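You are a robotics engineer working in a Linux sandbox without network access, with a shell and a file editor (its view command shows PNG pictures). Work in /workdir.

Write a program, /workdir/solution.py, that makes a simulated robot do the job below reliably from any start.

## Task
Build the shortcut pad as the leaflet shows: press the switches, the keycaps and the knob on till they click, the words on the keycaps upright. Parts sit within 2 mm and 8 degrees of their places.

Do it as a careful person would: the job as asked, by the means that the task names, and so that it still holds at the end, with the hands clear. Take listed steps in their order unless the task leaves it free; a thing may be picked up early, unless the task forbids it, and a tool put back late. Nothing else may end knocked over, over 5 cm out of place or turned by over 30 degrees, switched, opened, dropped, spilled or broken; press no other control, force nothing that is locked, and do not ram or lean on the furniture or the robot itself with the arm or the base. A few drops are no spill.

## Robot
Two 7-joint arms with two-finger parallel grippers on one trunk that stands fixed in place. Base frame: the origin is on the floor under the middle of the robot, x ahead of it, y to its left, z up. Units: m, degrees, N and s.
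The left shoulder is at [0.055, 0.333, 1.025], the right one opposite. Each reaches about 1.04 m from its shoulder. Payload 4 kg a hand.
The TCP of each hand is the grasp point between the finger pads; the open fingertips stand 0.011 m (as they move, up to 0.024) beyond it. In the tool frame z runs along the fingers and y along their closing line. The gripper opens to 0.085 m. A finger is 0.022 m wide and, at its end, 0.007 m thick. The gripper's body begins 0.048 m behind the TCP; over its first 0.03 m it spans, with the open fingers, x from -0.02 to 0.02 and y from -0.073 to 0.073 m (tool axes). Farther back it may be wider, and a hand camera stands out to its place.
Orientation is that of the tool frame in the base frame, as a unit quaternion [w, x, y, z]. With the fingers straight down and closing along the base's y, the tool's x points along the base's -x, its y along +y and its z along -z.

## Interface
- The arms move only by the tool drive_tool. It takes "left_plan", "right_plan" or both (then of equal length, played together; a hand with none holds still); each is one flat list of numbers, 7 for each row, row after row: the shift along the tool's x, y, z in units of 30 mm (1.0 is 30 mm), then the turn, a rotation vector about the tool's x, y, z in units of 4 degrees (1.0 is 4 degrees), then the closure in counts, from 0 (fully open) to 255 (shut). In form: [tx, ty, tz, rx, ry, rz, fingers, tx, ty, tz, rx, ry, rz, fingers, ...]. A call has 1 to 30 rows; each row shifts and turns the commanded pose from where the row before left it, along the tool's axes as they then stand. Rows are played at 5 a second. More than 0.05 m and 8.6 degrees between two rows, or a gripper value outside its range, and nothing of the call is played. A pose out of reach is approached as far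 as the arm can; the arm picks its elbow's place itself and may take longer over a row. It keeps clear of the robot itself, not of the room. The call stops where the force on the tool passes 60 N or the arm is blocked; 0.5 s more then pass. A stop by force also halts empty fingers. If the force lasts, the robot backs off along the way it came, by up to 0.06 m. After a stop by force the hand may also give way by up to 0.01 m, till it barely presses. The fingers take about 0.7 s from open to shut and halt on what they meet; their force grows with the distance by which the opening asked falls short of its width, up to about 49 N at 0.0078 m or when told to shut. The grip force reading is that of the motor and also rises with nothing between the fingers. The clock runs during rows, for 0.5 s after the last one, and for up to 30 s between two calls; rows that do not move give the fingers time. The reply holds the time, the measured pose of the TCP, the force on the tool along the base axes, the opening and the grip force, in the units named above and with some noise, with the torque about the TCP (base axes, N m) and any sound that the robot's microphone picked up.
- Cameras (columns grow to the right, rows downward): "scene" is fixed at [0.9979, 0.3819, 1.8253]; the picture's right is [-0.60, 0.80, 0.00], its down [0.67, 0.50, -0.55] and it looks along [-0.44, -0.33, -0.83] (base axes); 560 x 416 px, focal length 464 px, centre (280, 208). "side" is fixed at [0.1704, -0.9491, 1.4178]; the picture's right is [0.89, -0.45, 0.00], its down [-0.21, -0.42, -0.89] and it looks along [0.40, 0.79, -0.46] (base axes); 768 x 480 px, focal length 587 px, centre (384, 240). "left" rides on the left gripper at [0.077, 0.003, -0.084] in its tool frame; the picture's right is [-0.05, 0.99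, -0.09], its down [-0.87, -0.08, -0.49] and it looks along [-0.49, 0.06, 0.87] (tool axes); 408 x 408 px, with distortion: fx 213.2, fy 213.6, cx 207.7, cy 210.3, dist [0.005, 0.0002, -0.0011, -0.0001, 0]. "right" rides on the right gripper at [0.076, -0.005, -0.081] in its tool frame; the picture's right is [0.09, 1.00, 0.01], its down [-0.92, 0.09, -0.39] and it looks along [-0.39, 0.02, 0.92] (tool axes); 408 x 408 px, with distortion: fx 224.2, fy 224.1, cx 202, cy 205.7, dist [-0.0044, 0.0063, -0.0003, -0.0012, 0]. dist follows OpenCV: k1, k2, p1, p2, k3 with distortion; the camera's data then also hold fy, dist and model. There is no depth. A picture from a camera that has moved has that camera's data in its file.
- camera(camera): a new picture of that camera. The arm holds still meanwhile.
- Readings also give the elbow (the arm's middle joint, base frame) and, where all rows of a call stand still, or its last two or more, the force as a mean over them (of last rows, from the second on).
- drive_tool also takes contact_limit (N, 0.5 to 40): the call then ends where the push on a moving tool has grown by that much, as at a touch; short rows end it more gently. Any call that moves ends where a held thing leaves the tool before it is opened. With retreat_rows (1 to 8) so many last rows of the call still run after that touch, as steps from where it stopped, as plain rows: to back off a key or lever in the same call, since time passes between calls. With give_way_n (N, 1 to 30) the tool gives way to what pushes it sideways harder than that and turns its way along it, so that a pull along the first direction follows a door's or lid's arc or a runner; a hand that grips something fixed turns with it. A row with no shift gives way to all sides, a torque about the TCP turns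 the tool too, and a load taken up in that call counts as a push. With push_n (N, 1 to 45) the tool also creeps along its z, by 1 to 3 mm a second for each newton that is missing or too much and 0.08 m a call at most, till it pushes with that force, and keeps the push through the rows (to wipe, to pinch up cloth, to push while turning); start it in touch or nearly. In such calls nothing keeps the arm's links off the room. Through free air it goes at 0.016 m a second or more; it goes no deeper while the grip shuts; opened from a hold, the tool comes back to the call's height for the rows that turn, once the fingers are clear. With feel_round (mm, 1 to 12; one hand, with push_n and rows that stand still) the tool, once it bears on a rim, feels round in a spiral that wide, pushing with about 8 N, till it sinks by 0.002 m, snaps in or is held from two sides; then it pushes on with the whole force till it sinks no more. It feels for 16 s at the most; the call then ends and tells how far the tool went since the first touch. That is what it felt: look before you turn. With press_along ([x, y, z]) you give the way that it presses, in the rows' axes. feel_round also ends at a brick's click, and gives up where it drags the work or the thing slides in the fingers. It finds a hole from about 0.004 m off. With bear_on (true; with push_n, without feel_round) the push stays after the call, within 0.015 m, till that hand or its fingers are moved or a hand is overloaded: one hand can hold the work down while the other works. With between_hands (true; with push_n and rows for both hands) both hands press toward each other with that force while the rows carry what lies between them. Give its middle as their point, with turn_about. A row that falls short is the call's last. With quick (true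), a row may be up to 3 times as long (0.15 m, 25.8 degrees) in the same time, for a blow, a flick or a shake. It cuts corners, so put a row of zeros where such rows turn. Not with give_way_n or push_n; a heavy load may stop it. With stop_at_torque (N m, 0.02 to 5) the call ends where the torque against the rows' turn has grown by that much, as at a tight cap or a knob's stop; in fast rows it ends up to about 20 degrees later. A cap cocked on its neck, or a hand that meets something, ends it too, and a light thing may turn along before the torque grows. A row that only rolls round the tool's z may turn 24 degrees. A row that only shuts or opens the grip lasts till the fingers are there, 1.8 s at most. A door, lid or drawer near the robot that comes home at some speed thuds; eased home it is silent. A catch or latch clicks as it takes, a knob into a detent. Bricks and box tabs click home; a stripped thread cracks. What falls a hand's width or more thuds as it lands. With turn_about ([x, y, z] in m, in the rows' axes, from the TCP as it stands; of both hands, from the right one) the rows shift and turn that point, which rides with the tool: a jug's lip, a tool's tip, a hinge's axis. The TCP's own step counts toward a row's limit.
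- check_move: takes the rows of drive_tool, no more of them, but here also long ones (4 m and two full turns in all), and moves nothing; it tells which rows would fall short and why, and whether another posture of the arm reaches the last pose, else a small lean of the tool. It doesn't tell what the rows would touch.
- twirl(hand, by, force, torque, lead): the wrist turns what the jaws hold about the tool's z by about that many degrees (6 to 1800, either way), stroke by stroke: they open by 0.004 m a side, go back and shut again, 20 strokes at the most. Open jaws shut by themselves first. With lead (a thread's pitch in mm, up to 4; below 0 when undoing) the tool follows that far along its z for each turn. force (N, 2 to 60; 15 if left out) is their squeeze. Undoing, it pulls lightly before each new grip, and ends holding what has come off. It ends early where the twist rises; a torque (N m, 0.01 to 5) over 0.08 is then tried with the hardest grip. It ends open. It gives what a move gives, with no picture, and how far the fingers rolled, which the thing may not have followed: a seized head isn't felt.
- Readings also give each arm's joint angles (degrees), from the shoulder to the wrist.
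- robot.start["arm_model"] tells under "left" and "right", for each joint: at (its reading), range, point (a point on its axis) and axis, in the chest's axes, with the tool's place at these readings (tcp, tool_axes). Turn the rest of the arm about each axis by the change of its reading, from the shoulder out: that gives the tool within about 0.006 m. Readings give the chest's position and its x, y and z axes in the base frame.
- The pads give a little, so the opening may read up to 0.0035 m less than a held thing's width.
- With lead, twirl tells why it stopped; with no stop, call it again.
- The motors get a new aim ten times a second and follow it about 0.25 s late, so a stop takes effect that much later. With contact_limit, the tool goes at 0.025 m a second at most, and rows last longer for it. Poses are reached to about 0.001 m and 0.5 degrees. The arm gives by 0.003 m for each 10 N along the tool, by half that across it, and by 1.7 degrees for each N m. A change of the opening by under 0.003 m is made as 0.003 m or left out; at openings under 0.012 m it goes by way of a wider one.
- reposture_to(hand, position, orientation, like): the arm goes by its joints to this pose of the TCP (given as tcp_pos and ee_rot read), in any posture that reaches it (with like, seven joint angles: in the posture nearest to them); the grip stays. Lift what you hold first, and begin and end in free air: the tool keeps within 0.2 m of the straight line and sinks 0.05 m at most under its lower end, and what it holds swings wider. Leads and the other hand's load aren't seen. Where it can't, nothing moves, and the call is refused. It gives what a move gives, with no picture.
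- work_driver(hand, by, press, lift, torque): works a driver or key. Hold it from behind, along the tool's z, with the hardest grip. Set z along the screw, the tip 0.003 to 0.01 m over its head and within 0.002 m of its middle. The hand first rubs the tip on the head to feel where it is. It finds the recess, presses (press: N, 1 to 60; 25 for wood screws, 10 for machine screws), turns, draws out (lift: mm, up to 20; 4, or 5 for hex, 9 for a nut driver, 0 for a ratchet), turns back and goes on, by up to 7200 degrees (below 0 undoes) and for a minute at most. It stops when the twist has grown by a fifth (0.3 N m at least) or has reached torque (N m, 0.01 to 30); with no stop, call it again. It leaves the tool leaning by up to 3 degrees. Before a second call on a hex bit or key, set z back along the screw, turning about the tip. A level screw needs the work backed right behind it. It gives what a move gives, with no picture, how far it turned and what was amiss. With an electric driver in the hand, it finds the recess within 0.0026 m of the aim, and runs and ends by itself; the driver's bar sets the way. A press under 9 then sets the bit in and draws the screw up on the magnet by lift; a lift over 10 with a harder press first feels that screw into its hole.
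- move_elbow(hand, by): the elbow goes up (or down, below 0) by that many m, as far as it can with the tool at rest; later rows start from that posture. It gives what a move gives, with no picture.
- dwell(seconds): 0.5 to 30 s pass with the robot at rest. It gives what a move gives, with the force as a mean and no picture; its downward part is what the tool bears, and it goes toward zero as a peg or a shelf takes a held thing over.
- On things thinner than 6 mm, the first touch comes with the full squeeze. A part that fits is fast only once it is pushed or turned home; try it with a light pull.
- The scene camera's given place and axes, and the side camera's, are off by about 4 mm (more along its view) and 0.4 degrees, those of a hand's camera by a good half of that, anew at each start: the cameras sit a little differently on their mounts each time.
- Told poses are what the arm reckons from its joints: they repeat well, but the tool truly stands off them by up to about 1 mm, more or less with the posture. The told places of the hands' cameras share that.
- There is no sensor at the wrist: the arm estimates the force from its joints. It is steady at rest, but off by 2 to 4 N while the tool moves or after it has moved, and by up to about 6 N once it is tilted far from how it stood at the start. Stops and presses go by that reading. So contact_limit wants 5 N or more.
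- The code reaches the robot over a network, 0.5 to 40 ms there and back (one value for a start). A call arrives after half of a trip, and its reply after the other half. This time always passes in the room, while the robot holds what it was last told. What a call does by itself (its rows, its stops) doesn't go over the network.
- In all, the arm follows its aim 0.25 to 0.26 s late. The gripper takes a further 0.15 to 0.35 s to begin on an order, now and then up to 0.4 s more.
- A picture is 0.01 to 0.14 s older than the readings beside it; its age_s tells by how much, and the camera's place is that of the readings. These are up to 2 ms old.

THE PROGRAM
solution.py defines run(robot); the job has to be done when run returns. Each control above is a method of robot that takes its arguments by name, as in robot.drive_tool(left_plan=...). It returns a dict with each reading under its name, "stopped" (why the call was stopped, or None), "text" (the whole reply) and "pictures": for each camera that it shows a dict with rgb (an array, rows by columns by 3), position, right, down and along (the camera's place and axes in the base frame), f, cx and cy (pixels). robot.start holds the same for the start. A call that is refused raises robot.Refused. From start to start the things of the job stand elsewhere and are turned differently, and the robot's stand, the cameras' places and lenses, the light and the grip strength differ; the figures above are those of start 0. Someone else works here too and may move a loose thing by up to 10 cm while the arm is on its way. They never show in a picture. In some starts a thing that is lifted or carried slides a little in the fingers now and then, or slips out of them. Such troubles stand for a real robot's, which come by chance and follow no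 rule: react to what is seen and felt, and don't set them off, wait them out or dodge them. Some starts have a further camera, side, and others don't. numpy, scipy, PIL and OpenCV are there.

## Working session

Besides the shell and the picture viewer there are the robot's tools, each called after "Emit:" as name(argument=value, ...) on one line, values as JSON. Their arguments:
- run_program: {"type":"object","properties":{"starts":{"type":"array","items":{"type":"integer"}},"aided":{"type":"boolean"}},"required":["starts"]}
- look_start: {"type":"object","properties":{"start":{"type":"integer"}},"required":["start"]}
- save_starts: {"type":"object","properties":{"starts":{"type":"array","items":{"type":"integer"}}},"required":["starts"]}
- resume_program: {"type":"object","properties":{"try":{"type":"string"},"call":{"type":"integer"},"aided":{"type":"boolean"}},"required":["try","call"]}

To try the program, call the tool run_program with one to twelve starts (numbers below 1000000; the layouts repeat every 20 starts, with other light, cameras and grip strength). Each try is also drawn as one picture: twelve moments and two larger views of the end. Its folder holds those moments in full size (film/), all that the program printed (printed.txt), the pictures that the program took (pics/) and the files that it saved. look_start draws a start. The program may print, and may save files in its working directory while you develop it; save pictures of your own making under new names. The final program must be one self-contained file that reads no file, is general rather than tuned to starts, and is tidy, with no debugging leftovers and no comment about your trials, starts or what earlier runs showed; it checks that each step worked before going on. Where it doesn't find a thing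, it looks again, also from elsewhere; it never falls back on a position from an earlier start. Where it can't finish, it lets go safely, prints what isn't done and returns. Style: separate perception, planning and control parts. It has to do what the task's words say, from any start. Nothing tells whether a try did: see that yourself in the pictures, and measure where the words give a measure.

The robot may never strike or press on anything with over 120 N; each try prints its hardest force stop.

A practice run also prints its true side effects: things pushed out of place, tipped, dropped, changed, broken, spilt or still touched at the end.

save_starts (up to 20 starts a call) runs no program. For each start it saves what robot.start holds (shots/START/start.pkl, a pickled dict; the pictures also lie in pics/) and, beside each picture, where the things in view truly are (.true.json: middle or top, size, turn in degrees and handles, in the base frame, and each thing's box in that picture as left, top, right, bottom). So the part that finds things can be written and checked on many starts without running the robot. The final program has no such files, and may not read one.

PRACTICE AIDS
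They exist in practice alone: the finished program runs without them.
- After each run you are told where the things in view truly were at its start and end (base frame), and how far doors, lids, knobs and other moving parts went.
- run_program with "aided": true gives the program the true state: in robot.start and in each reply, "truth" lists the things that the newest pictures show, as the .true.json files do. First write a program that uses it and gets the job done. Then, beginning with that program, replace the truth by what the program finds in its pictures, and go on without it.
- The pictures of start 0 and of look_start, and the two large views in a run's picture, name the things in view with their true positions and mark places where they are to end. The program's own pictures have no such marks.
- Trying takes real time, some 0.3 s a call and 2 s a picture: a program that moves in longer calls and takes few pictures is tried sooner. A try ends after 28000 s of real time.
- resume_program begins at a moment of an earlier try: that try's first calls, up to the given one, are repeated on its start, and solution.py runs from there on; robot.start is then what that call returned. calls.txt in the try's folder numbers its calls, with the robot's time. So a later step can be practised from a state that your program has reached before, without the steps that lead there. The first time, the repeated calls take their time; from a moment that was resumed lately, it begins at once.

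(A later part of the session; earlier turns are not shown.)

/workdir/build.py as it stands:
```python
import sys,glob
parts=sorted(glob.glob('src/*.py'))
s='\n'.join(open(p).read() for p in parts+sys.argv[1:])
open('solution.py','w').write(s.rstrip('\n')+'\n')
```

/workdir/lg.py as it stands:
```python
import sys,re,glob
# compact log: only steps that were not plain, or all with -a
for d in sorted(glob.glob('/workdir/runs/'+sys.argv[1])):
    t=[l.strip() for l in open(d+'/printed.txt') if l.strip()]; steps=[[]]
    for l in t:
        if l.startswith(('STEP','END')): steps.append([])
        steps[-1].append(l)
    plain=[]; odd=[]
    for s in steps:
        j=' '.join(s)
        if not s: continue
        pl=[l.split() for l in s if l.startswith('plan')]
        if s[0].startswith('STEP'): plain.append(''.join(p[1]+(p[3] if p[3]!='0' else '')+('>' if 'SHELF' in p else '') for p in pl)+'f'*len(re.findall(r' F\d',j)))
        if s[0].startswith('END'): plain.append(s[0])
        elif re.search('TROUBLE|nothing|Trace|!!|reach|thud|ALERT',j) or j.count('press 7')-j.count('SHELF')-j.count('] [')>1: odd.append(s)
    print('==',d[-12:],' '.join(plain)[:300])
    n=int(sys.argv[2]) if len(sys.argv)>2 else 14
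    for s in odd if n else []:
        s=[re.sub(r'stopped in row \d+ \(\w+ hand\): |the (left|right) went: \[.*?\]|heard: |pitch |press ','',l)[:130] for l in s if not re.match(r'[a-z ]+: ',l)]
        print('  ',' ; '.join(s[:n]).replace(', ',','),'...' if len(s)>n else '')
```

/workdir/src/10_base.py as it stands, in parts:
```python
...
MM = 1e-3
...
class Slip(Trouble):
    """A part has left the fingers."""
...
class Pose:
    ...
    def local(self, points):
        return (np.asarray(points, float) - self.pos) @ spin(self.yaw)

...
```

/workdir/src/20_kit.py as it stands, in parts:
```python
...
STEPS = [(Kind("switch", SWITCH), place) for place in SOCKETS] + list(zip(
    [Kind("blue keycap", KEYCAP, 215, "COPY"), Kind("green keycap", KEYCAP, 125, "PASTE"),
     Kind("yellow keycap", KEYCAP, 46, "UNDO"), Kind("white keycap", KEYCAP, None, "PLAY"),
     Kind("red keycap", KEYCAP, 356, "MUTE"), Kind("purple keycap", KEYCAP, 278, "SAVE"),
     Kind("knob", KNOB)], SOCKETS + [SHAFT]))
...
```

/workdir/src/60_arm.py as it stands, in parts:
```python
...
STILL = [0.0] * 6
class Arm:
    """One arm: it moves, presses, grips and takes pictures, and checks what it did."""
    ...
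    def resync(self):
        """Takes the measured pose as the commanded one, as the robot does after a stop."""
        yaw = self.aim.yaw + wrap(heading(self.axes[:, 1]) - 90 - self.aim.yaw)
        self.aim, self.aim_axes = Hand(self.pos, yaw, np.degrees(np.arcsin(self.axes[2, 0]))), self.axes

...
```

Emit:
run_program(starts=[26,36,46,47,48,53], aided=true)

```text
start 26: the program ran to its end; ended at 538 s after 364 calls; force stops 0; side effects: none; picture: runs/020_start26/film.png
truly, at the start (base frame, m): shortcut pad case middle [0.6, -0.121, 0.873], turned -96.0 degrees; key switch middle [0.635, -0.28, 0.87], turned 169.0 degrees; key switch middle [0.608, -0.322, 0.87], turned -100.0 degrees; key switch middle [0.581, -0.4, 0.87], turned -28.0 degrees; key switch middle [0.567, -0.261, 0.87], turned -144.0 degrees; key switch middle [0.557, -0.304, 0.87], turned -171.0 degrees; key switch middle [0.529, -0.35, 0.87], turned 166.0 degrees; blue keycap middle [0.592, 0.107, 0.867], turned 46.0 degrees; green keycap middle [0.673, 0.12, 0.867], turned -52.0 degrees; yellow keycap middle [0.605, 0.179, 0.867], turned 85.0 degrees; white keycap middle [0.654, 0.073, 0.867], turned -161.0 degrees; red keycap middle [0.673, 0.186, 0.867], turned -116.0 degrees; purple keycap middle [0.624, 0.137, 0.867], turned -105.0 degrees; volume knob middle [0.609, 0.04, 0.87], turned 69.0 degrees; switch tray middle [0.574, -0.337, 0.871], turned -119.0 degrees
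truly, at the end (base frame, m): shortcut pad case middle [0.6, -0.122, 0.873], turned -96.0 degrees; key switch middle [0.617, -0.138, 0.88], turned 84.0 degrees; key switch middle [0.584, -0.097, 0.88], turned -96.0 degrees; key switch middle [0.588, -0.061, 0.88], turned -95.0 degrees; key switch middle [0.624, -0.064, 0.88], turned -96.0 degrees; key switch middle [0.621, -0.101, 0.88], turned 174.0 degrees; key switch middle [0.58, -0.134, 0.88], turned 174.0 degrees; blue keycap middle [0.624, -0.064, 0.89], turned -95.0 degrees; green keycap middle [0.621, -0.101, 0.89], turned -95.0 degrees; yellow keycap middle [0.617, -0.138, 0.89], turned -96.0 degrees; white keycap middle [0.588, -0.061, 0.89], turned -96.0 degrees; red keycap middle [0.584, -0.097, 0.89], turned -95.0 degrees; purple keycap middle [0.58, -0.134, 0.89], turned -95.0 degrees; volume knob middle [0.594, -0.182, 0.888], turned 32.0 degrees; shortcut pad leaflet middle [0.482, -0.664, 0.99], turned -102.0 degrees; switch tray middle [0.574, -0.337, 0.871], turned -119.0 degrees

start 36: the program ran to its end; ended at 588 s after 395 calls; force stops 0; side effects: none; picture: runs/020_start36/film.png
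truly, at the start (base frame, m): shortcut pad case middle [0.644, 0.067, 0.872], turned -85.0 degrees; key switch middle [0.663, -0.1, 0.869], turned -85.0 degrees; key switch middle [0.667, -0.149, 0.869], turned -85.0 degrees; key switch middle [0.671, -0.198, 0.869], turned -85.0 degrees; key switch middle [0.612, -0.104, 0.869], turned -85.0 degrees; key switch middle [0.617, -0.153, 0.869], turned -85.0 degrees; key switch middle [0.621, -0.202, 0.869], turned -85.0 degrees; blue keycap middle [0.573, 0.32, 0.866], turned -77.0 degrees; green keycap middle [0.611, 0.377, 0.866], turned -77.0 degrees; yellow keycap middle [0.583, 0.274, 0.866], turned -77.0 degrees; white keycap middle [0.632, 0.286, 0.866], turned -77.0 degrees; red keycap middle [0.622, 0.332, 0.866], turned -77.0 degrees; purple keycap middle [0.562, 0.366, 0.866], turned -77.0 degrees; volume knob middle [0.621, 0.23, 0.869], turned -77.0 degrees; switch tray middle [0.644, -0.151, 0.871], turned -85.0 degrees; keycap tray middle [0.605, 0.299, 0.872], turned -77.0 degrees
truly, at the end (base frame, m): shortcut pad case middle [0.646, 0.066, 0.872], turned -85.0 degrees; key switch middle [0.623, 0.125, 0.879], turned -85.0 degrees; key switch middle [0.662, 0.091, 0.879], turned -85.0 degrees; key switch middle [0.625, 0.088, 0.879], turned 5.0 degrees; key switch middle [0.659, 0.128, 0.879], turned -85.0 degrees; key switch middle [0.665, 0.054, 0.879], turned -85.0 degrees; key switch middle [0.628, 0.051, 0.879], turned 95.0 degrees; blue keycap middle [0.659, 0.128, 0.889], turned -86.0 degrees; green keycap middle [0.662, 0.091, 0.889], turned -86.0 degrees; yellow keycap middle [0.665, 0.054, 0.889], turned -86.0 degrees; white keycap middle [0.623, 0.125, 0.889], turned -85.0 degrees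; red keycap middle [0.625, 0.088, 0.889], turned -86.0 degrees; purple keycap middle [0.628, 0.051, 0.889], turned -85.0 degrees; volume knob middle [0.65, 0.007, 0.887], turned -71.0 degrees; shortcut pad leaflet middle [0.66, -0.489, 0.995], turned -84.0 degrees

start 46: the program ran to its end; ended at 564 s after 371 calls; force stops 0; side effects: none; picture: runs/020_start46/film.png
truly, at the start (base frame, m): shortcut pad case middle [0.6, -0.121, 0.873], turned -96.0 degrees; key switch middle [0.635, -0.28, 0.87], turned 169.0 degrees; key switch middle [0.608, -0.322, 0.87], turned -100.0 degrees; key switch middle [0.581, -0.4, 0.87], turned -28.0 degrees; key switch middle [0.567, -0.261, 0.87], turned -144.0 degrees; key switch middle [0.557, -0.304, 0.87], turned -171.0 degrees; key switch middle [0.529, -0.35, 0.87], turned 166.0 degrees; blue keycap middle [0.592, 0.107, 0.867], turned 46.0 degrees; green keycap middle [0.673, 0.12, 0.867], turned -52.0 degrees; yellow keycap middle [0.605, 0.179, 0.867], turned 85.0 degrees; white keycap middle [0.654, 0.073, 0.867], turned -161.0 degrees; red keycap middle [0.673, 0.186, 0.867], turned -116.0 degrees; purple keycap middle [0.624, 0.137, 0.867], turned -105.0 degrees; volume knob middle [0.609, 0.04, 0.87], turned 69.0 degrees; keycap tray middle [0.636, 0.106, 0.873], turned -97.0 degrees; switch tray middle [0.574, -0.337, 0.871], turned -119.0 degrees
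truly, at the end (base frame, m): shortcut pad case middle [0.599, -0.121, 0.873], turned -96.0 degrees; key switch middle [0.62, -0.1, 0.88], turned 84.0 degrees; key switch middle [0.587, -0.06, 0.88], turned -97.0 degrees; key switch middle [0.583, -0.096, 0.88], turned -97.0 degrees; key switch middle [0.624, -0.064, 0.88], turned -97.0 degrees; key switch middle [0.616, -0.137, 0.88], turned 173.0 degrees; key switch middle [0.579, -0.133, 0.88], turned 173.0 degrees; blue keycap middle [0.624, -0.064, 0.89], turned -96.0 degrees; green keycap middle [0.62, -0.1, 0.89], turned -96.0 degrees; yellow keycap middle [0.616, -0.137, 0.89], turned -96.0 degrees; white keycap middle [0.587, -0.06, 0.89], turned -97.0 degrees; red keycap middle [0.583, -0.096, 0.89], turned -96.0 degrees; purple keycap middle [0.579, -0.133, 0.89], turned -97.0 degrees; volume knob middle [0.592, -0.181, 0.888], turned 32.0 degrees; shortcut pad leaflet middle [0.482, -0.664, 0.99], turned -102.0 degrees; switch tray middle [0.574, -0.337, 0.871], turned -119.0 degrees

start 47: the program ran to its end; ended at 645 s after 420 calls; force stops 0; side effects: none; picture: runs/020_start47/film.png
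truly, at the start (base frame, m): shortcut pad case middle [0.566, 0.09, 0.882], turned -60.0 degrees; key switch middle [0.612, -0.079, 0.879], turned 117.0 degrees; key switch middle [0.62, -0.122, 0.879], turned -86.0 degrees; key switch middle [0.62, -0.163, 0.879], turned -27.0 degrees; key switch middle [0.566, -0.074, 0.879], turned -145.0 degrees; key switch middle [0.573, -0.105, 0.879], turned 99.0 degrees; key switch middle [0.563, -0.156, 0.879], turned -12.0 degrees; blue keycap middle [0.475, 0.407, 0.876], turned 40.0 degrees; green keycap middle [0.461, 0.319, 0.876], turned 138.0 degrees; yellow keycap middle [0.471, 0.361, 0.876], turned 159.0 degrees; white keycap middle [0.495, 0.333, 0.876], turned 124.0 degrees; red keycap middle [0.4, 0.392, 0.876], turned -62.0 degrees; purple keycap middle [0.418, 0.332, 0.876], turned -17.0 degrees; volume knob middle [0.503, 0.286, 0.879], turned -117.0 degrees; keycap tray middle [0.471, 0.335, 0.882], turned -60.0 degrees; switch tray middle [0.597, -0.117, 0.882], turned -74.0 degrees
truly, at the end (base frame, m): shortcut pad case middle [0.611, 0.136, 0.882], turned -62.0 degrees; key switch middle [0.634, 0.133, 0.889], turned 118.0 degrees; key switch middle [0.616, 0.165, 0.889], turned -151.0 degrees; key switch middle [0.584, 0.148, 0.889], turned 118.0 degrees; key switch middle [0.599, 0.198, 0.889], turned -62.0 degrees; key switch middle [0.566, 0.18, 0.889], turned 119.0 degrees; key switch middle [0.601, 0.115, 0.889], turned -61.0 degrees; blue keycap middle [0.599, 0.198, 0.9], turned -61.0 degrees; green keycap middle [0.616, 0.165, 0.9], turned -62.0 degrees; yellow keycap middle [0.634, 0.133, 0.9], turned -61.0 degrees; white keycap middle [0.566, 0.18, 0.9], turned -61.0 degrees;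 red keycap middle [0.584, 0.148, 0.9], turned -62.0 degrees; purple keycap middle [0.601, 0.115, 0.9], turned -63.0 degrees; volume knob middle [0.639, 0.083, 0.897], turned -178.0 degrees; keycap tray middle [0.471, 0.335, 0.882], turned -60.0 degrees; shortcut pad leaflet middle [0.685, -0.431, 1.002], turned -73.0 degrees
truly, parts that move: hot air gun trigger slides from 0 (shut) to 9 (open) mm: -0 at the start, -0 to -0 on the way, -0 at the end

start 48: the program ran to its end; ended at 549 s after 365 calls; force stops 0; side effects: none; picture: runs/020_start48/film.png
truly, at the start (base frame, m): shortcut pad case middle [0.573, -0.033, 0.882], turned -72.0 degrees; key switch middle [0.598, -0.182, 0.878], turned 141.0 degrees; key switch middle [0.627, -0.24, 0.878], turned 60.0 degrees; key switch middle [0.594, -0.279, 0.878], turned -174.0 degrees; key switch middle [0.558, -0.208, 0.878], turned 73.0 degrees; key switch middle [0.569, -0.256, 0.878], turned 64.0 degrees; key switch middle [0.543, -0.307, 0.878], turned 179.0 degrees; blue keycap middle [0.594, 0.238, 0.875], turned 106.0 degrees; green keycap middle [0.551, 0.233, 0.875], turned 79.0 degrees; yellow keycap middle [0.623, 0.192, 0.875], turned -19.0 degrees; white keycap middle [0.564, 0.279, 0.875], turned 46.0 degrees; red keycap middle [0.573, 0.179, 0.875], turned -15.0 degrees; purple keycap middle [0.62, 0.298, 0.875], turned -40.0 degrees; volume knob middle [0.592, 0.139, 0.878], turned -152.0 degrees; keycap tray middle [0.595, 0.217, 0.88], turned -83.0 degrees; switch tray middle [0.588, -0.247, 0.88], turned -92.0 degrees
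truly, at the end (base frame, m): shortcut pad case middle [0.574, -0.034, 0.882], turned -72.0 degrees; key switch middle [0.573, 0.029, 0.889], turned 109.0 degrees; key switch middle [0.584, -0.006, 0.889], turned 108.0 degrees; key switch middle [0.596, -0.041, 0.889], turned -161.0 degrees; key switch middle [0.561, -0.053, 0.889], turned 108.0 degrees; key switch middle [0.538, 0.017, 0.889], turned 108.0 degrees; key switch middle [0.549, -0.018, 0.889], turned 109.0 degrees; blue keycap middle [0.573, 0.029, 0.899], turned -71.0 degrees; green keycap middle [0.584, -0.006, 0.899], turned -72.0 degrees; yellow keycap middle [0.596, -0.041, 0.899], turned -72.0 degrees; white keycap middle [0.538, 0.017, 0.899], turned -72.0 degrees; red keycap middle [0.549, -0.018, 0.899], turned -72.0 degrees; purple keycap middle [0.561, -0.053, 0.899], turned -72.0 degrees; volume knob middle [0.593, -0.091, 0.896], turned -164.0 degrees; shortcut pad leaflet middle [0.599, -0.589, 1.008], turned -92.0 degrees

start 53: the program ran to its end; ended at 541 s after 389 calls; force stops 0; side effects: none; picture: runs/020_start53/film.png
truly, at the start (base frame, m): shortcut pad case middle [0.627, -0.028, 0.876], turned -74.0 degrees; key switch middle [0.676, -0.192, 0.872], turned -94.0 degrees; key switch middle [0.673, -0.238, 0.872], turned -94.0 degrees; key switch middle [0.67, -0.284, 0.872], turned -94.0 degrees; key switch middle [0.632, -0.189, 0.872], turned -94.0 degrees; key switch middle [0.628, -0.235, 0.872], turned -94.0 degrees; key switch middle [0.625, -0.281, 0.872], turned -94.0 degrees; blue keycap middle [0.559, 0.236, 0.869], turned -88.0 degrees; green keycap middle [0.609, 0.288, 0.869], turned -88.0 degrees; yellow keycap middle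 [0.56, 0.186, 0.869], turned -88.0 degrees; white keycap middle [0.612, 0.188, 0.869], turned -88.0 degrees; red keycap middle [0.611, 0.238, 0.869], turned -88.0 degrees; purple keycap middle [0.557, 0.286, 0.869], turned -88.0 degrees; volume knob middle [0.59, 0.132, 0.872], turned -88.0 degrees; keycap tray middle [0.588, 0.207, 0.875], turned -88.0 degrees; switch tray middle [0.652, -0.237, 0.875], turned -94.0 degrees
truly, at the end (base frame, m): shortcut pad case middle [0.63, -0.031, 0.876], turned -75.0 degrees; key switch middle [0.632, 0.032, 0.883], turned -74.0 degrees; key switch middle [0.606, -0.013, 0.883], turned -75.0 degrees; key switch middle [0.616, -0.049, 0.883], turned -75.0 degrees; key switch middle [0.651, -0.039, 0.883], turned -74.0 degrees; key switch middle [0.642, -0.004, 0.883], turned -75.0 degrees; key switch middle [0.596, 0.022, 0.883], turned -75.0 degrees; blue keycap middle [0.632, 0.032, 0.893], turned -74.0 degrees; green keycap middle [0.642, -0.004, 0.893], turned -74.0 degrees; yellow keycap middle [0.651, -0.039, 0.893], turned -75.0 degrees; white keycap middle [0.596, 0.022, 0.893], turned -74.0 degrees; red keycap middle [0.606, -0.013, 0.893], turned -75.0 degrees; purple keycap middle [0.616, -0.049, 0.893], turned -75.0 degrees; volume knob middle [0.646, -0.089, 0.89], turned -129.0 degrees
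```

```bash
cd /workdir && python3 lg.py '020*' 20; cp -r src src_bak_020
```

```text
== /020_start26 Rf Rf R R-8f Rf Rf L L8 L-16 L L8 L8 RR END pics 69 real 740
   STEP blue keycap #30 t221 ; nothing at [ 0.671 -0.39   0.874] #30 ; nothing at [ 0.597 -0.406  0.874] #31 ; survey left False ; 7  [99.5,-7.9,1.6] ; fit_case #37 [599.8,-120.7,876.5,-95.8,100.0,-1.6,0.6,-2.4,0.0,0.3,-0.2] [1. 1. 1. 1. 1. 1.] ; plan L 0 turn 90 seat floor 4.5 cost 1.8+2.2 ; held [-7.4 28.1] 0.0199 ; 7  [0.3,0.4,9.4] ; 20  [0.0,0.1,8.1] snap 
== /020_start36 L8L8 R16R16 R8 R8f R-8f R-8f L L L L L L L8 END pics 70 real 876
   STEP switch #34 t238 ; plan R -8 turn 90 seat floor 4.5 cost 0.6+0.0 ; held [ 1.2 32.7] 0.0148 ; 7  [-0.8,0.2,-0.9] ; 10 F3 [-0.4,-0.3,-5.0]  snap sank ; ALERT misfit #36 [1.3 0.7] 
   STEP knob #67 t534 ; plan L 8 turn 270 seat floor 4.5 cost 0.3+0.0 ; held [-1.4 30.4] 0.0265 ; 7  [-0.4,0.1,3.4] ; 20  [-0.5,1.5,-3.1] ; 32  [-0.7,2.0,-4.4] ; 45  [-0.6,1.9,-4.4] ; 7  [0.1,2.2,20.5] ; 20  [0.1,2.4,20.3] ; 32  [-0.1,2.6,19.2] snap ; ALERT misfit #69 [1.2 0. ] 
== /020_start46 Rf R16 R Rf R-8f R L L8 L-16 L L8 L8 RRf END pics 68 real 823
   STEP blue keycap #30 t223 ; nothing at [ 0.673 -0.388  0.872] #30 ; survey left False ; 7  [98.3,-7.7,3.0] ; fit_case #36 [599.7,-121.6,876.8,-96.0,100.0,-2.3,0.2,1.1,-0.0,0.1,0.3] [0.98 1.   1.   1.   1.   0.98] ; plan L 0 turn 90 seat floor 4.5 cost 1.8+1.8 ; held [-7.2 27.5] 0.02 ; 7  [-0.1,0.2,9.2] ; 20  [-0.3,-0.3,8.4] snap 
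   STEP knob #63 t495 ; plan R 0 turn 270 seat floor 4.5 cost 0.0+0.0 ; plan R 0 turn 270 seat floor 4.5 cost 0.0+0.0 ; held [-0.2 28.7] 0.0268 ; 7  [-0.6,-0.1,9.0] ; 10 F3 [-0.4,-1.9,3.7]  ; 20  [-0.5,-1.9,3.5] ; 32  [-0.7,-1.5,3.3] ; 45  [-0.6,-1.2,-1.3] snap ; ALERT misfit #67 [1.5 0. ] 
== /020_start47 R8LL L8f L8 Lf L-16f L8f L L L L L L-8 L END pics 84 real 940
   STEP switch #1 t23 ; 7  [100.6,-19.8,3.8] ; fit_case #6 [565.9,89.5,885.2,-60.4,100.0,-0.0,-0.3,-4.0,-0.0,-0.1,0.1] [1.   1.   1.   1.   1.   0.99] ; survey right False ; 7  [100.3,-17.6,0.7] ; fit_case #12 [566.5,89.6,885.9,-60.3,100.0,-0.0,1.7,-1.0,0.3,-0.1,-0.3] [0.98 1.   1.   1.   0.99 0.99] ; wall (-72,-0.06) ; plan R 8 turn 270 seat floor 4.5 cost 0.4+0.0 ; held [-1.6 32.8] 0.015 ; ALERT case moved? #19 ; fit_case #20 [568.0,91.3,885.2,-61.4,100.0,-0.0,1.7,-1.0,0.3,-0.1,-0.3] [0.] ; TROUBLE #22 t128 the case has gone out of reach ; 7  [223.7,-157.0,-15.3] ; EXAM #28 0.83 ([164,-139,-8],0) ; plan L 0 turn 270 seat floor 4.5 cost 0.1+0.0 ; EXAM #36 0.97 ([164,-138,-8],0) ; plan L 0 turn 270 seat floor 4.5 cost 0.1+0.0 ; held [ 0.8 31.7] 0.015 ; 7  [-0.2,-0.1,-4.2] ; 20  [-0.5,0.0,-5.4] snap 
== /020_start48 R R R R R-16 Rf L L L L L L L8 END pics 65 real 816
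== /020_start53 R8 R R R Rf Rf L L L8 L L L8 L16 END pics 65 real 827
   STEP knob #62 t481 ; plan L 16 turn 180 seat floor 4.5 cost 1.0+0.0 ; held [-4.3 31.6] 0.0268 ; 7  [-0.9,-0.0,6.2] ; 20  [0.2,-0.1,1.0] ; 32  [1.0,-0.1,-4.9] ; 45  [1.1,-0.2,-4.9] ; 7  [11.9,0.3,23.6] ; 20  [12.3,0.3,23.0] ; 32  [12.0,0.1,22.2] snap 
```

```bash
cd /workdir && cat > drop.py <<'EOF'

# debug: lets parts fall now and then, to practise the rescue
_rng=[None]; _dropped=set(); P_DROP=0.35
_drv=Arm.drive
def _dropping(self,rows,**o):
    b=B[0]
    if _rng[0] is None: _rng[0]=np.random.default_rng(int(abs(self.robot.start['pictures']['left']['rgb'].astype(int).sum()))%100000+1)
    r=_rng[0]
    if self.held and len(rows)>=4 and not o and b.steps_done not in _dropped and sys._getframe(1).f_code.co_name=='follow' and np.abs(np.array(rows)[:,:2].sum(0)).sum()+np.abs(np.array(rows)[:,5]).sum()>2:
        _dropped.add(b.steps_done)
        if r.random()<(P_DROP if b.steps_done<12 else 0.6):
            n=min(len(rows),26); k=max(0,int(n*r.random()**0.5)-3)
            c=int(255*(1-(self.opening+0.005)/0.085))
            rr=(list(rows)+[STILL]*3)[:k+2]
            self.reply=self.robot.drive_tool(**{self.side+'_plan':[float(v) for i,row in enumerate(rr) for v in (*row,255 if i<k else c)]})
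            self.held=None
            self.reply=self.robot.drive_tool(**{self.side+'_plan':[0.0]*6+[255.0]})
            _drv(self,[STILL]*3); self.resync()
            kind=STEPS[b.steps_done][0]
            print('   DROP at',(b.case.local(self.tips)/MM).round().astype(int).tolist(),'opening',self.opening)
            raise Slip('dropped')
    return _drv(self,rows,**o)
Arm.drive=_dropping
EOF
python3 build.py dbg.py drop.py; python3 -c "import solution"
```

```text
(no output)
```

Emit:
run_program(starts=[41,42,43,44,45,51], aided=true)

```text
start 41: the program ran to its end; ended at 1062 s after 783 calls; force stops 0; side effects: none; picture: runs/021_start41/film.png
truly, at the start (base frame, m): shortcut pad case middle [0.647, 0.02, 0.866], turned -67.0 degrees; key switch middle [0.711, -0.162, 0.863], turned -173.0 degrees; key switch middle [0.727, -0.195, 0.863], turned 7.0 degrees; key switch middle [0.723, -0.261, 0.863], turned 14.0 degrees; key switch middle [0.654, -0.171, 0.863], turned -173.0 degrees; key switch middle [0.67, -0.224, 0.863], turned -23.0 degrees; key switch middle [0.664, -0.262, 0.863], turned -25.0 degrees; blue keycap middle [0.539, 0.235, 0.859], turned 117.0 degrees; green keycap middle [0.509, 0.332, 0.859], turned -119.0 degrees; yellow keycap middle [0.558, 0.29, 0.859], turned 82.0 degrees; white keycap middle [0.582, 0.32, 0.859], turned -133.0 degrees; red keycap middle [0.579, 0.246, 0.859], turned 155.0 degrees; purple keycap middle [0.524, 0.268, 0.859], turned -26.0 degrees; volume knob middle [0.57, 0.196, 0.862], turned 63.0 degrees; keycap tray middle [0.559, 0.247, 0.864], turned -72.0 degrees
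truly, at the end (base frame, m): shortcut pad case middle [0.647, 0.021, 0.866], turned -67.0 degrees; key switch middle [0.669, 0.015, 0.873], turned 114.0 degrees; key switch middle [0.641, 0.084, 0.873], turned -67.0 degrees; key switch middle [0.707, -0.061, 0.858], turned -10.0 degrees; key switch middle [0.606, 0.069, 0.873], turned -68.0 degrees; key switch middle [0.655, 0.05, 0.873], turned -67.0 degrees; key switch middle [0.621, 0.035, 0.873], turned -157.0 degrees; blue keycap middle [0.539, 0.235, 0.859], turned 117.0 degrees; green keycap middle [0.509, 0.332, 0.859], turned -119.0 degrees; yellow keycap middle [0.558, 0.29, 0.859], turned 82.0 degrees; white keycap middle [0.582, 0.32, 0.859], turned -133.0 degrees; red keycap middle [0.579, 0.246, 0.859], turned 155.0 degrees; purple keycap middle [0.524, 0.268, 0.859], turned -26.0 degrees; volume knob middle [0.57, 0.196, 0.862], turned 63.0 degrees; keycap tray middle [0.559, 0.247, 0.864], turned -72.0 degrees

start 42: the program ran to its end; ended at 1316 s after 986 calls; force stops 0; side effects: none; picture: runs/021_start42/film.png
truly, at the start (base frame, m): shortcut pad case middle [0.627, 0.136, 0.869], turned -76.0 degrees; key switch middle [0.705, -0.019, 0.865], turned -82.0 degrees; key switch middle [0.712, -0.07, 0.865], turned -82.0 degrees; key switch middle [0.72, -0.122, 0.865], turned -82.0 degrees; key switch middle [0.658, -0.026, 0.865], turned -82.0 degrees; key switch middle [0.665, -0.077, 0.865], turned -82.0 degrees; key switch middle [0.672, -0.129, 0.865], turned -82.0 degrees; blue keycap middle [0.566, 0.397, 0.862], turned -76.0 degrees; green keycap middle [0.602, 0.457, 0.862], turned -76.0 degrees; yellow keycap middle [0.579, 0.35, 0.862], turned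 -76.0 degrees; white keycap middle [0.626, 0.362, 0.862], turned -76.0 degrees; red keycap middle [0.614, 0.409, 0.862], turned -76.0 degrees; purple keycap middle [0.554, 0.445, 0.862], turned -76.0 degrees; volume knob middle [0.618, 0.304, 0.865], turned -76.0 degrees; keycap tray middle [0.6, 0.375, 0.868], turned -76.0 degrees; shortcut pad leaflet middle [0.782, -0.414, 0.979], turned -77.0 degrees
truly, at the end (base frame, m): shortcut pad case middle [0.643, 0.128, 0.869], turned -73.0 degrees; key switch middle [0.643, 0.191, 0.876], turned -74.0 degrees; key switch middle [0.654, 0.155, 0.876], turned -74.0 degrees; key switch middle [0.608, 0.18, 0.876], turned -74.0 degrees; key switch middle [0.629, 0.109, 0.876], turned 107.0 degrees; key switch middle [0.664, 0.12, 0.876], turned -73.0 degrees; key switch middle [0.618, 0.145, 0.876], turned -74.0 degrees; blue keycap middle [0.643, 0.191, 0.886], turned -73.0 degrees; green keycap middle [0.654, 0.155, 0.886], turned -73.0 degrees; yellow keycap middle [0.664, 0.12, 0.886], turned -73.0 degrees; white keycap middle [0.608, 0.18, 0.886], turned -73.0 degrees; red keycap middle [0.69, 0.084, 0.883], turned 153.0 degrees; purple keycap middle [0.554, 0.445, 0.862], turned -76.0 degrees; volume knob middle [0.618, 0.304, 0.865], turned -76.0 degrees; keycap tray middle [0.6, 0.375, 0.868], turned -76.0 degrees

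start 43: the program ran to its end; ended at 1561 s after 1104 calls; force stops 0; side effects: none; picture: runs/021_start43/film.png
truly, at the start (base frame, m): shortcut pad case middle [0.63, -0.137, 0.875], turned -92.0 degrees; key switch middle [0.648, -0.351, 0.872], turned -150.0 degrees; key switch middle [0.639, -0.387, 0.872], turned 34.0 degrees; key switch middle [0.589, -0.43, 0.872], turned -5.0 degrees; key switch middle [0.613, -0.321, 0.872], turned 80.0 degrees; key switch middle [0.589, -0.366, 0.872], turned 48.0 degrees; key switch middle [0.543, -0.398, 0.872], turned -145.0 degrees; blue keycap middle [0.726, 0.174, 0.869], turned -29.0 degrees; green keycap middle [0.661, 0.126, 0.869], turned 46.0 degrees; yellow keycap middle [0.674, 0.081, 0.869], turned 32.0 degrees; white keycap middle [0.714, 0.122, 0.869], turned -67.0 degrees; red keycap middle [0.671, 0.183, 0.869], turned 5.0 degrees; purple keycap middle [0.724, 0.089, 0.869], turned 107.0 degrees; volume knob middle [0.671, 0.015, 0.872], turned -144.0 degrees; switch tray middle [0.612, -0.369, 0.875], turned -123.0 degrees; keycap tray middle [0.694, 0.085, 0.875], turned -97.0 degrees
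truly, at the end (base frame, m): shortcut pad case middle [0.629, -0.137, 0.875], turned -91.0 degrees; key switch middle [0.61, -0.151, 0.882], turned 89.0 degrees; key switch middle [0.612, -0.077, 0.882], turned -1.0 degrees; key switch middle [0.611, -0.114, 0.882], turned -91.0 degrees; key switch middle [0.648, -0.115, 0.882], turned 89.0 degrees; key switch middle [0.649, -0.078, 0.882], turned 88.0 degrees; key switch middle [0.647, -0.152, 0.882], turned -91.0 degrees; blue keycap middle [0.649, -0.078, 0.892], turned -91.0 degrees; green keycap middle [0.671, 0.036, 0.869], turned -85.0 degrees; yellow keycap middle [0.706, 0.128, 0.869], turned 35.0 degrees; white keycap middle [0.745, 0.171, 0.869], turned -64.0 degrees; red keycap middle [0.698, 0.228, 0.869], turned 8.0 degrees; purple keycap middle [0.757, 0.138, 0.869], turned 110.0 degrees; volume knob middle [0.707, 0.062, 0.872], turned -141.0 degrees; switch tray middle [0.612, -0.369, 0.875], turned -123.0 degrees; shortcut pad leaflet middle [0.552, -0.712, 0.983], turned -98.0 degrees

start 44: the program ran to its end; ended at 1261 s after 942 calls; force stops 0; side effects: none; picture: runs/021_start44/film.png
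truly, at the start (base frame, m): shortcut pad case middle [0.513, -0.049, 0.877], turned -108.0 degrees; key switch middle [0.571, -0.21, 0.874], turned -135.0 degrees; key switch middle [0.547, -0.245, 0.874], turned 34.0 degrees; key switch middle [0.569, -0.328, 0.874], turned -114.0 degrees; key switch middle [0.503, -0.225, 0.874], turned 45.0 degrees; key switch middle [0.523, -0.279, 0.874], turned 159.0 degrees; key switch middle [0.508, -0.31, 0.874], turned -94.0 degrees; blue keycap middle [0.631, 0.253, 0.87], turned -56.0 degrees; green keycap middle [0.635, 0.133, 0.87], turned -158.0 degrees; yellow keycap middle [0.576, 0.205, 0.87], turned 150.0 degrees; white keycap middle [0.548, 0.167, 0.87], turned 53.0 degrees; red keycap middle [0.612, 0.195, 0.87], turned -85.0 degrees; purple keycap middle [0.574, 0.249, 0.87], turned 88.0 degrees; volume knob middle [0.562, 0.084, 0.873], turned 116.0 degrees; keycap tray middle [0.598, 0.166, 0.876], turned -99.0 degrees; switch tray middle [0.543, -0.262, 0.877], turned -86.0 degrees
truly, at the end (base frame, m): shortcut pad case middle [0.512, -0.079, 0.877], turned -108.0 degrees; key switch middle [0.536, -0.063, 0.884], turned -18.0 degrees; key switch middle [0.49, -0.087, 0.884], turned 72.0 degrees; key switch middle [0.501, -0.051, 0.884], turned -108.0 degrees; key switch middle [0.525, -0.098, 0.884], turned 72.0 degrees; key switch middle [0.548, -0.028, 0.884], turned 162.0 degrees; key switch middle [0.513, -0.016, 0.884], turned 72.0 degrees; blue keycap middle [0.548, -0.028, 0.894], turned -108.0 degrees; green keycap middle [0.527, -0.144, 0.891], turned -63.0 degrees; yellow keycap middle [0.576, 0.205, 0.87], turned 150.0 degrees; white keycap middle [0.548, 0.167, 0.87], turned 53.0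 degrees; red keycap middle [0.612, 0.195, 0.87], turned -85.0 degrees; purple keycap middle [0.574, 0.249, 0.87], turned 88.0 degrees; volume knob middle [0.562, 0.084, 0.873], turned 116.0 degrees; switch tray middle [0.544, -0.272, 0.877], turned -85.0 degrees; rechargeable battery middle [0.683, -0.311, 0.885], turned -128.0 degrees

start 45: the program ran to its end; ended at 910 s after 628 calls; force stops 0; side effects: none; picture: runs/021_start45/film.png
truly, at the start (base frame, m): shortcut pad case middle [0.68, 0.149, 0.873], turned -81.0 degrees; key switch middle [0.714, -0.014, 0.87], turned -130.0 degrees; key switch middle [0.686, -0.065, 0.87], turned 179.0 degrees; key switch middle [0.693, -0.115, 0.87], turned 57.0 degrees; key switch middle [0.658, -0.041, 0.87], turned 84.0 degrees; key switch middle [0.656, -0.098, 0.87], turned 109.0 degrees; key switch middle [0.657, -0.146, 0.87], turned -75.0 degrees; blue keycap middle [0.576, 0.461, 0.866], turned 131.0 degrees; green keycap middle [0.598, 0.428, 0.866], turned -100.0 degrees; yellow keycap middle [0.656, 0.382, 0.866], turned -31.0 degrees; white keycap middle [0.679, 0.416, 0.866], turned 94.0 degrees; red keycap middle [0.608, 0.333, 0.866], turned -17.0 degrees; purple keycap middle [0.665, 0.467, 0.866], turned -60.0 degrees; volume knob middle [0.631, 0.294, 0.869], turned -102.0 degrees; keycap tray middle [0.641, 0.386, 0.871], turned -80.0 degrees; switch tray middle [0.679, -0.073, 0.873], turned -86.0 degrees
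truly, at the end (base frame, m): shortcut pad case middle [0.688, 0.15, 0.873], turned -83.0 degrees; key switch middle [0.699, 0.211, 0.88], turned -84.0 degrees; key switch middle [0.703, 0.175, 0.88], turned -174.0 degrees; key switch middle [0.662, 0.207, 0.88], turned 7.0 degrees; key switch middle [0.708, 0.138, 0.88], turned 96.0 degrees; key switch middle [0.667, 0.17, 0.88], turned -173.0 degrees; key switch middle [0.671, 0.134, 0.88], turned 7.0 degrees; blue keycap middle [0.699, 0.211, 0.89], turned -83.0 degrees; green keycap middle [0.703, 0.175, 0.89], turned -83.0 degrees; yellow keycap middle [0.708, 0.138, 0.89], turned -84.0 degrees; white keycap middle [0.662, 0.207, 0.89], turned -83.0 degrees; red keycap middle [0.667, 0.17, 0.89], turned -83.0 degrees; purple keycap middle [0.671, 0.134, 0.89], turned -83.0 degrees; volume knob middle [0.695, 0.09, 0.888], turned -93.0 degrees
truly, parts that move: hot air gun trigger slides from 0 (shut) to 9 (open) mm: -0 at the start, -0 to -0 on the way, -0 at the end

start 51: the program ran to its end; ended at 1091 s after 827 calls; force stops 0; side effects: none; picture: runs/021_start51/film.png
truly, at the start (base frame, m): shortcut pad case middle [0.667, -0.127, 0.881], turned -112.0 degrees; key switch middle [0.619, -0.3, 0.878], turned 119.0 degrees; key switch middle [0.629, -0.337, 0.878], turned -145.0 degrees; key switch middle [0.606, -0.375, 0.878], turned -115.0 degrees; key switch middle [0.581, -0.291, 0.878], turned 74.0 degrees; key switch middle [0.571, -0.34, 0.878], turned -4.0 degrees; key switch middle [0.57, -0.371, 0.878], turned -103.0 degrees; blue keycap middle [0.632, 0.158, 0.874], turned 116.0 degrees; green keycap middle [0.629, 0.237, 0.874], turned 144.0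 degrees; yellow keycap middle [0.579, 0.246, 0.874], turned -167.0 degrees; white keycap middle [0.664, 0.119, 0.874], turned 149.0 degrees; red keycap middle [0.598, 0.097, 0.874], turned -41.0 degrees; purple keycap middle [0.58, 0.17, 0.874], turned -97.0 degrees; volume knob middle [0.641, 0.082, 0.877], turned 72.0 degrees; switch tray middle [0.6, -0.333, 0.881], turned -107.0 degrees; rechargeable battery middle [0.707, -0.426, 0.89], turned -104.0 degrees
truly, at the end (base frame, m): shortcut pad case middle [0.667, -0.127, 0.881], turned -112.0 degrees; key switch middle [0.707, -0.078, 0.888], turned 158.0 degrees; key switch middle [0.68, -0.19, 0.893], turned -67.0 degrees; key switch middle [0.679, -0.147, 0.888], turned 159.0 degrees; key switch middle [0.581, -0.291, 0.878], turned 74.0 degrees; key switch middle [0.693, -0.112, 0.888], turned -112.0 degrees; key switch middle [0.57, -0.371, 0.878], turned -103.0 degrees; blue keycap middle [0.632, 0.158, 0.874], turned 116.0 degrees; green keycap middle [0.629, 0.237, 0.874], turned 144.0 degrees; yellow keycap middle [0.579, 0.246, 0.874], turned -167.0 degrees; white keycap middle [0.664, 0.119, 0.874], turned 149.0 degrees; red keycap middle [0.598, 0.097, 0.874], turned -41.0 degrees; purple keycap middle [0.58, 0.17, 0.874], turned -97.0 degrees; volume knob middle [0.641, 0.082, 0.877], turned 72.0 degrees; shortcut pad leaflet middle [0.554, -0.646, 0.992], turned -94.0 degrees; switch tray middle [0.6, -0.333, 0.881], turned -107.0 degrees
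```

```bash
cd /workdir; ls runs | tail -8; python3 lg.py '021*' 0; for s in 41 51; do echo == $s; grep -v '^\s*$' runs/021_start$s/printed.txt | grep -v 'press\|held\|fit_case\|^[a-z ]*:' | cut -c1-110 | tr -s ' ' | tr '\n' ';' | cut -c1-5000; echo; done
```

```text
020_start48
020_start53
021_start41
021_start42
021_start43
021_start44
021_start45
021_start51
== /021_start41 R8 R8 R8R8R16R16R>R23f R8R-24>R12>R12>R8f R-8f R-8R42>R24>R42>R24>R42>R12>R35>R24>R29R16>R16R16>R24> END pics 235 real 1582
== /021_start42 L16L16 L23L-35>L L16L12>L42>L>L R16R16f R8f R8L-35>L-35>L-35>L L L L L LL12>L12>L12>L12>L12>L12>L12>L12>L12>L12>L12>L12>L12> END pics 249 real 2026
== /021_start43 Rf Rf R RR RR>R>R>RR>R>Rf R-35>R-35>R-35>Rf L8L8L42>L42>R-35>R42>R-35>R R16R42>R42>L-35>L-35>L-35>L-35>R42>R42>R-35>R42>R-35>L42>L-35> END pics 344 real 2229
== /021_start44 Rf RR42>Rf R R-8R-12>R12>R-12>R12>R>R>R>R-24>R>R-12>R-35>Rf R-8f Rf L LL42>R-35>R-35>R-35>R-35>R-35>R-35>R-35>R-35>R-35>R-35>R-35>R-35> END pics 298 real 1821
== /021_start45 L16L16f L16f L8 L16L42>L8 L16 R-29R-29f L-23 LL L8L42>L16 L L LL L8f END pics 154 real 1384
== /021_start51 R8 R R-8R-12>R42>Rf RR12>R>R>R>R>R>R>R>R>R>R>R>R> END pics 289 real 1677
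== 41
STEP switch #1 t23; survey right False; wall (-81, -0.068); plan R pitch 8 turn 270 seat floor 4.5 cost 0.6+0.0;STEP switch #15 t95; plan R pitch 8 turn 270 seat floor 4.5 cost 0.3+0.0;STEP switch #18 t124; plan R pitch 8 turn 270 seat floor 4.5 cost 0.2+0.0; DROP at [81, 8, 25] opening 0.0; TROUBLE #18 t140 dropped; EXAM #24 0.79 ([112, -31, -11], 14); EXAM #29 0.81 ([113, -32, -13], 8); plan R pitch 8 turn 270 seat floor 0.0 cost 0.5+3.9; >> t179 stopped in row 2 (right hand): contact; TROUBLE #30 t182 the fingers got no good grip; EXAM #36 0.84 ([109, -31, -12], 0); plan R pitch 16 turn 270 seat floor 0.0 cost 1.0+1.8; TROUBLE #37 t215 the fingers got no good grip; EXAM #43 0.98 ([172, -58, -8], 0); EXAM #48 0.94 ([103, -23, -12], 13); plan R pitch 16 turn 270 seat floor 0.0 cost 1.0+2.8; >> t259 stopped in row 2 (right hand): contact; TROUBLE #49 t261 the fingers got no good grip; EXAM #55 0.93 ([171, -61, -8], 0); EXAM #60 0.96 ([102, -25, -10], 18); plan R pitch 0 turn 270 SHELF end 18 floor 1.2 cost 3.0+3.2; TROUBLE #60 t306 the fingers got no good grip; EXAM #66 0.96 ([172, -53, -8], 0); EXAM #71 0.93 ([102, -25, -12], 14); plan R pitch 23 turn 270 seat floor 0.0 cost 2.0+4.2;STEP switch #75 t366; plan R pitch 8 turn 270 seat floor 4.5 cost 0.3+0.0; DROP at [80, -37, 26] opening 0.0; TROUBLE #76 t382 dropped; EXAM #82 0.95 ([99, -109, -9], 112); EXAM #87 0.91 ([99, -108, -11], 90); plan R pitch -24 turn 270 SHELF end 42 floor 2.3 cost 6.8+0.0; EXAM #94 0.96 ([56, 26, 8], 0); plan R pitch 12 turn 270 SHELF floor 22.3 cost 0.4+0.0; ALERT case moved? #95; EXAM #102 0.95 ([56, 32, 9], 0); plan R pitch 12 turn 270 SHELF floor 23.5 cost 0.4+0.0; ALERT case moved? #103; EXAM #110 0.98 ([56, 32, 8], 0); plan R pitch 8 turn 270 seat floor 20.0 cost 0.3+0.0;STEP switch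 #114 t543; plan R pitch -8 turn 180 seat floor 4.5 cost 0.7+3.5;STEP switch #118 t577; plan R pitch -8 turn 180 seat floor 4.5 cost 0.7+0.0; DROP at [99, -21, 26] opening 0.0; TROUBLE #119 t597 dropped; EXAM #125 0.95 ([101, -19, -7], 90); plan R pitch 42 turn 45 SHELF end -35 floor 6.2 cost 9.8+4.8; TROUBLE #125 t625 the fingers got no good grip; EXAM #131 0.95 ([101, -20, -8], 79); plan R pitch 24 turn 45 SHELF end -35 floor 3.4 cost 8.7+9.8; TROUBLE #131 t652 the fingers got no good grip; EXAM #137 0.95 ([102, -19, -8], 79); plan R pitch 42 turn 45 SHELF end -35 floor 3.4 cost 6.5+10.0; TROUBLE #137 t683 the fingers got no good grip; EXAM #143 0.95 ([100, -19, -6], 90); plan R pitch 24 turn 45 SHELF end -35 floor 6.6 cost 14.4+6.5; TROUBLE #143 t710 the fingers got no good grip; EXAM #149 0.95 ([100, -19, -7], 90); plan R pitch 42 turn 45 SHELF end -35 floor 6.3 cost 9.8+9.6; TROUBLE #149 t738 the fingers got no good grip; EXAM #155 0.94 ([100, -19, -9], 79); plan R pitch 12 turn 270 SHELF floor 2.8 cost 20.1+4.8; TROUBLE #155 t765 the fingers got no good grip; EXAM #161 0.85 ([99, -18, -8], 90); plan R pitch 35 turn 45 SHELF end -35 floor 5.4 cost 10.8+18.0; TROUBLE #161 t794 the fingers got no good grip; EXAM #167 0.90 ([98, -19, -7], 90); plan R pitch 24 turn 45 SHELF end -35 floor 5.7 cost 12.5+19.4; TROUBLE #167 t825 the fingers got no good grip; EXAM #173 0.78 ([-11, -19, 12], 43); EXAM #178 0.75 ([15, 19, 13], 9); survey right False; plan R pitch 29 turn 270 seat floor 0.0 cost 3.0+19.4; >> t881 stopped in row 1 (right hand): contact; TROUBLE #187 t885 the fingers got no good grip; EXAM #193 0.87 ([-13, -18, 10], 56); EXAM #198 0.66 ([-22, -19, 13], 5); plan R pitch 16 turn 270 SHELF floor 0.0 cost 3.4+21.5; >> t922 stopped in row 2 (right hand): contact; TROUBLE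 #199 t926 the fingers got no good grip; EXAM #205 0.86 ([-11, -18, 12], 49); EXAM #210 0.71 ([101, -12, -12], 10); plan R pitch 16 turn 270 seat floor 0.0 cost 1.0+25.0; >> t964 stopped in row 1 (right hand): contact; TROUBLE #211 t967 the fingers got no good grip; EXAM #217 0.82 ([-10, -18, 12], 42); EXAM #222 0.66 ([14, 20, 17], 172); plan R pitch 16 turn 270 SHELF floor 0.0 cost 3.4+23.9; >> t1006 stopped in row 2 (right hand): contact; TROUBLE #223 t1010 the fingers got no good grip; EXAM #229 0.93 ([102, 30, -9], 93); EXAM #234 0.96 ([104, 30, -6], 90); plan R pitch 24 turn 270 SHELF floor 7.0 cost 16.5+0.2; TROUBLE #234 t1055 the fingers got no good grip; TROUBLE #234 t1055 the switch could not be fitted;Stopped: the switch could not be fitted. Not fitted: switch, blue keycap, green keycap, yellow keycap, white k;END pics 235 real 1582 ;

== 51
STEP switch #1 t23; survey right False; wall (-93, -0.072); plan R pitch 8 turn 270 seat floor 4.5 cost 0.4+0.0;STEP switch #15 t89; plan R pitch 0 turn 270 seat floor 4.5 cost 0.4+0.0;STEP switch #18 t120; plan R pitch -8 turn 180 seat floor 4.5 cost 0.5+0.5; DROP at [86, 22, 27] opening 0.0; TROUBLE #18 t139 dropped; EXAM #24 0.77 ([96, -26, -7], 112); EXAM #29 0.80 ([95, -27, -7], 102); plan R pitch -12 turn 225 SHELF floor 4.6 cost 17.5+0.6; EXAM #36 0.88 ([55, 31, 9], 105); plan R pitch 42 turn 45 SHELF end -35 floor 20.2 cost 8.1+0.0; EXAM #43 0.74 ([53, 29, 8], 0); EXAM #48 0.86 ([53, 29, 9], 12); EXAM #53 0.93 ([53, 30, 7], 0); EXAM #58 0.57 ([-22, -20, 8], 166); EXAM #63 0.89 ([59, 34, 10], 72); EXAM #68 0.78 ([53, 30, 7], 9); plan R pitch 0 turn 270 seat floor 20.0 cost 0.1+0.0;STEP switch #72 t328; plan R pitch 0 turn 0 seat floor 4.5 cost 0.3+0.0; DROP at [-15, -8, 25] opening 0.0; TROUBLE #72 t344 dropped; EXAM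 #78 0.82 ([-4, 10, 12], 98); plan R pitch 12 turn 315 SHELF end 20 floor 23.9 cost 10.6+0.0; EXAM #85 0.82 ([55, 34, 9], 102); plan R pitch 0 turn 315 SHELF end 12 floor 20.9 cost 10.2+0.0; EXAM #92 0.80 ([55, 34, 12], 101); plan R pitch 0 turn 315 SHELF end 11 floor 23.3 cost 10.1+0.0; EXAM #99 0.73 ([53, 36, 14], 130); EXAM #104 0.92 ([55, 33, 12], 112); EXAM #109 0.89 ([53, 34, 12], 98); EXAM #114 0.56 ([14, -19, 6], 180); EXAM #119 0.83 ([54, 33, 9], 100); EXAM #124 0.80 ([54, 33, 9], 101); plan R pitch 0 turn 315 SHELF end 11 floor 20.5 cost 10.2+0.0; EXAM #131 0.82 ([55, 34, 9], 104); plan R pitch 0 turn 315 SHELF end 14 floor 20.4 cost 10.2+0.0; EXAM #138 0.75 ([55, 34, 9], 90); EXAM #143 0.91 ([57, 34, 12], 115); EXAM #148 0.85 ([55, 34, 11], 103); EXAM #153 0.55 ([14, -18, 7], 171); EXAM #158 0.83 ([55, 33, 8], 99); EXAM #163 0.78 ([55, 33, 8], 102); plan R pitch 0 turn 315 SHELF end 12 floor 19.8 cost 10.2+0.0; EXAM #170 0.79 ([55, 35, 8], 102); plan R pitch 0 turn 315 SHELF end 12 floor 19.5 cost 10.2+0.0; EXAM #177 0.79 ([55, 33, 11], 100); plan R pitch 0 turn 315 SHELF end 10 floor 22.6 cost 10.1+0.0; EXAM #184 0.81 ([55, 32, 9], 101); plan R pitch 0 turn 315 SHELF end 11 floor 20.3 cost 10.2+0.0; EXAM #191 0.76 ([55, 33, 12], 103);solution.py:695: RuntimeWarning: invalid value encountered in log; met = 0.85 * met + 0.25 * ramp(np.log((stem[:, :1] + 20) / (stem[:, 1:2] + 20)), 0.3, 0.7); EXAM #196 0.92 ([56, 34, 12], 116); EXAM #201 0.88 ([55, 34, 9], 105); EXAM #206 0.54 ([-21, -19, 9], 167); EXAM #211 0.85 ([56, 33, 9], 95); EXAM #216 0.80 ([56, 33, 8], 100); plan R pitch 0 turn 315 SHELF end 10 floor 19.8 cost 10.2+0.0; EXAM #223 0.82 ([55, 33, 10], 101); plan R pitch 0 turn 315 SHELF end 11 floor 21.5 cost 10.1+0.0; EXAM #230 0.74 ([54, 36, 13], 125); EXAM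 #235 0.92 ([56, 33, 11], 114); EXAM #240 0.89 ([54, 33, 10], 105); EXAM #245 0.55 ([14, -19, 6], 172); EXAM #250 0.84 ([56, 33, 10], 99); EXAM #255 0.80 ([54, 33, 10], 103); plan R pitch 0 turn 315 SHELF end 13 floor 21.1 cost 10.2+0.0; EXAM #262 0.77 ([54, 35, 9], 90); EXAM #267 0.94 ([56, 34, 11], 117); EXAM #272 0.91 ([54, 35, 9], 101); EXAM #277 0.53 ([-21, -19, 10], 167); EXAM #282 0.87 ([55, 34, 9], 99); EXAM #287 0.82 ([55, 35, 11], 100); plan R pitch 0 turn 315 SHELF end 10 floor 22.4 cost 10.2+0.0; TROUBLE #288 t1085 the switch could not be fitted;Stopped: the switch could not be fitted. Not fitted: switch, switch, switch, blue keycap, green keycap, yellow;END pics 289 real 1677 ;
```

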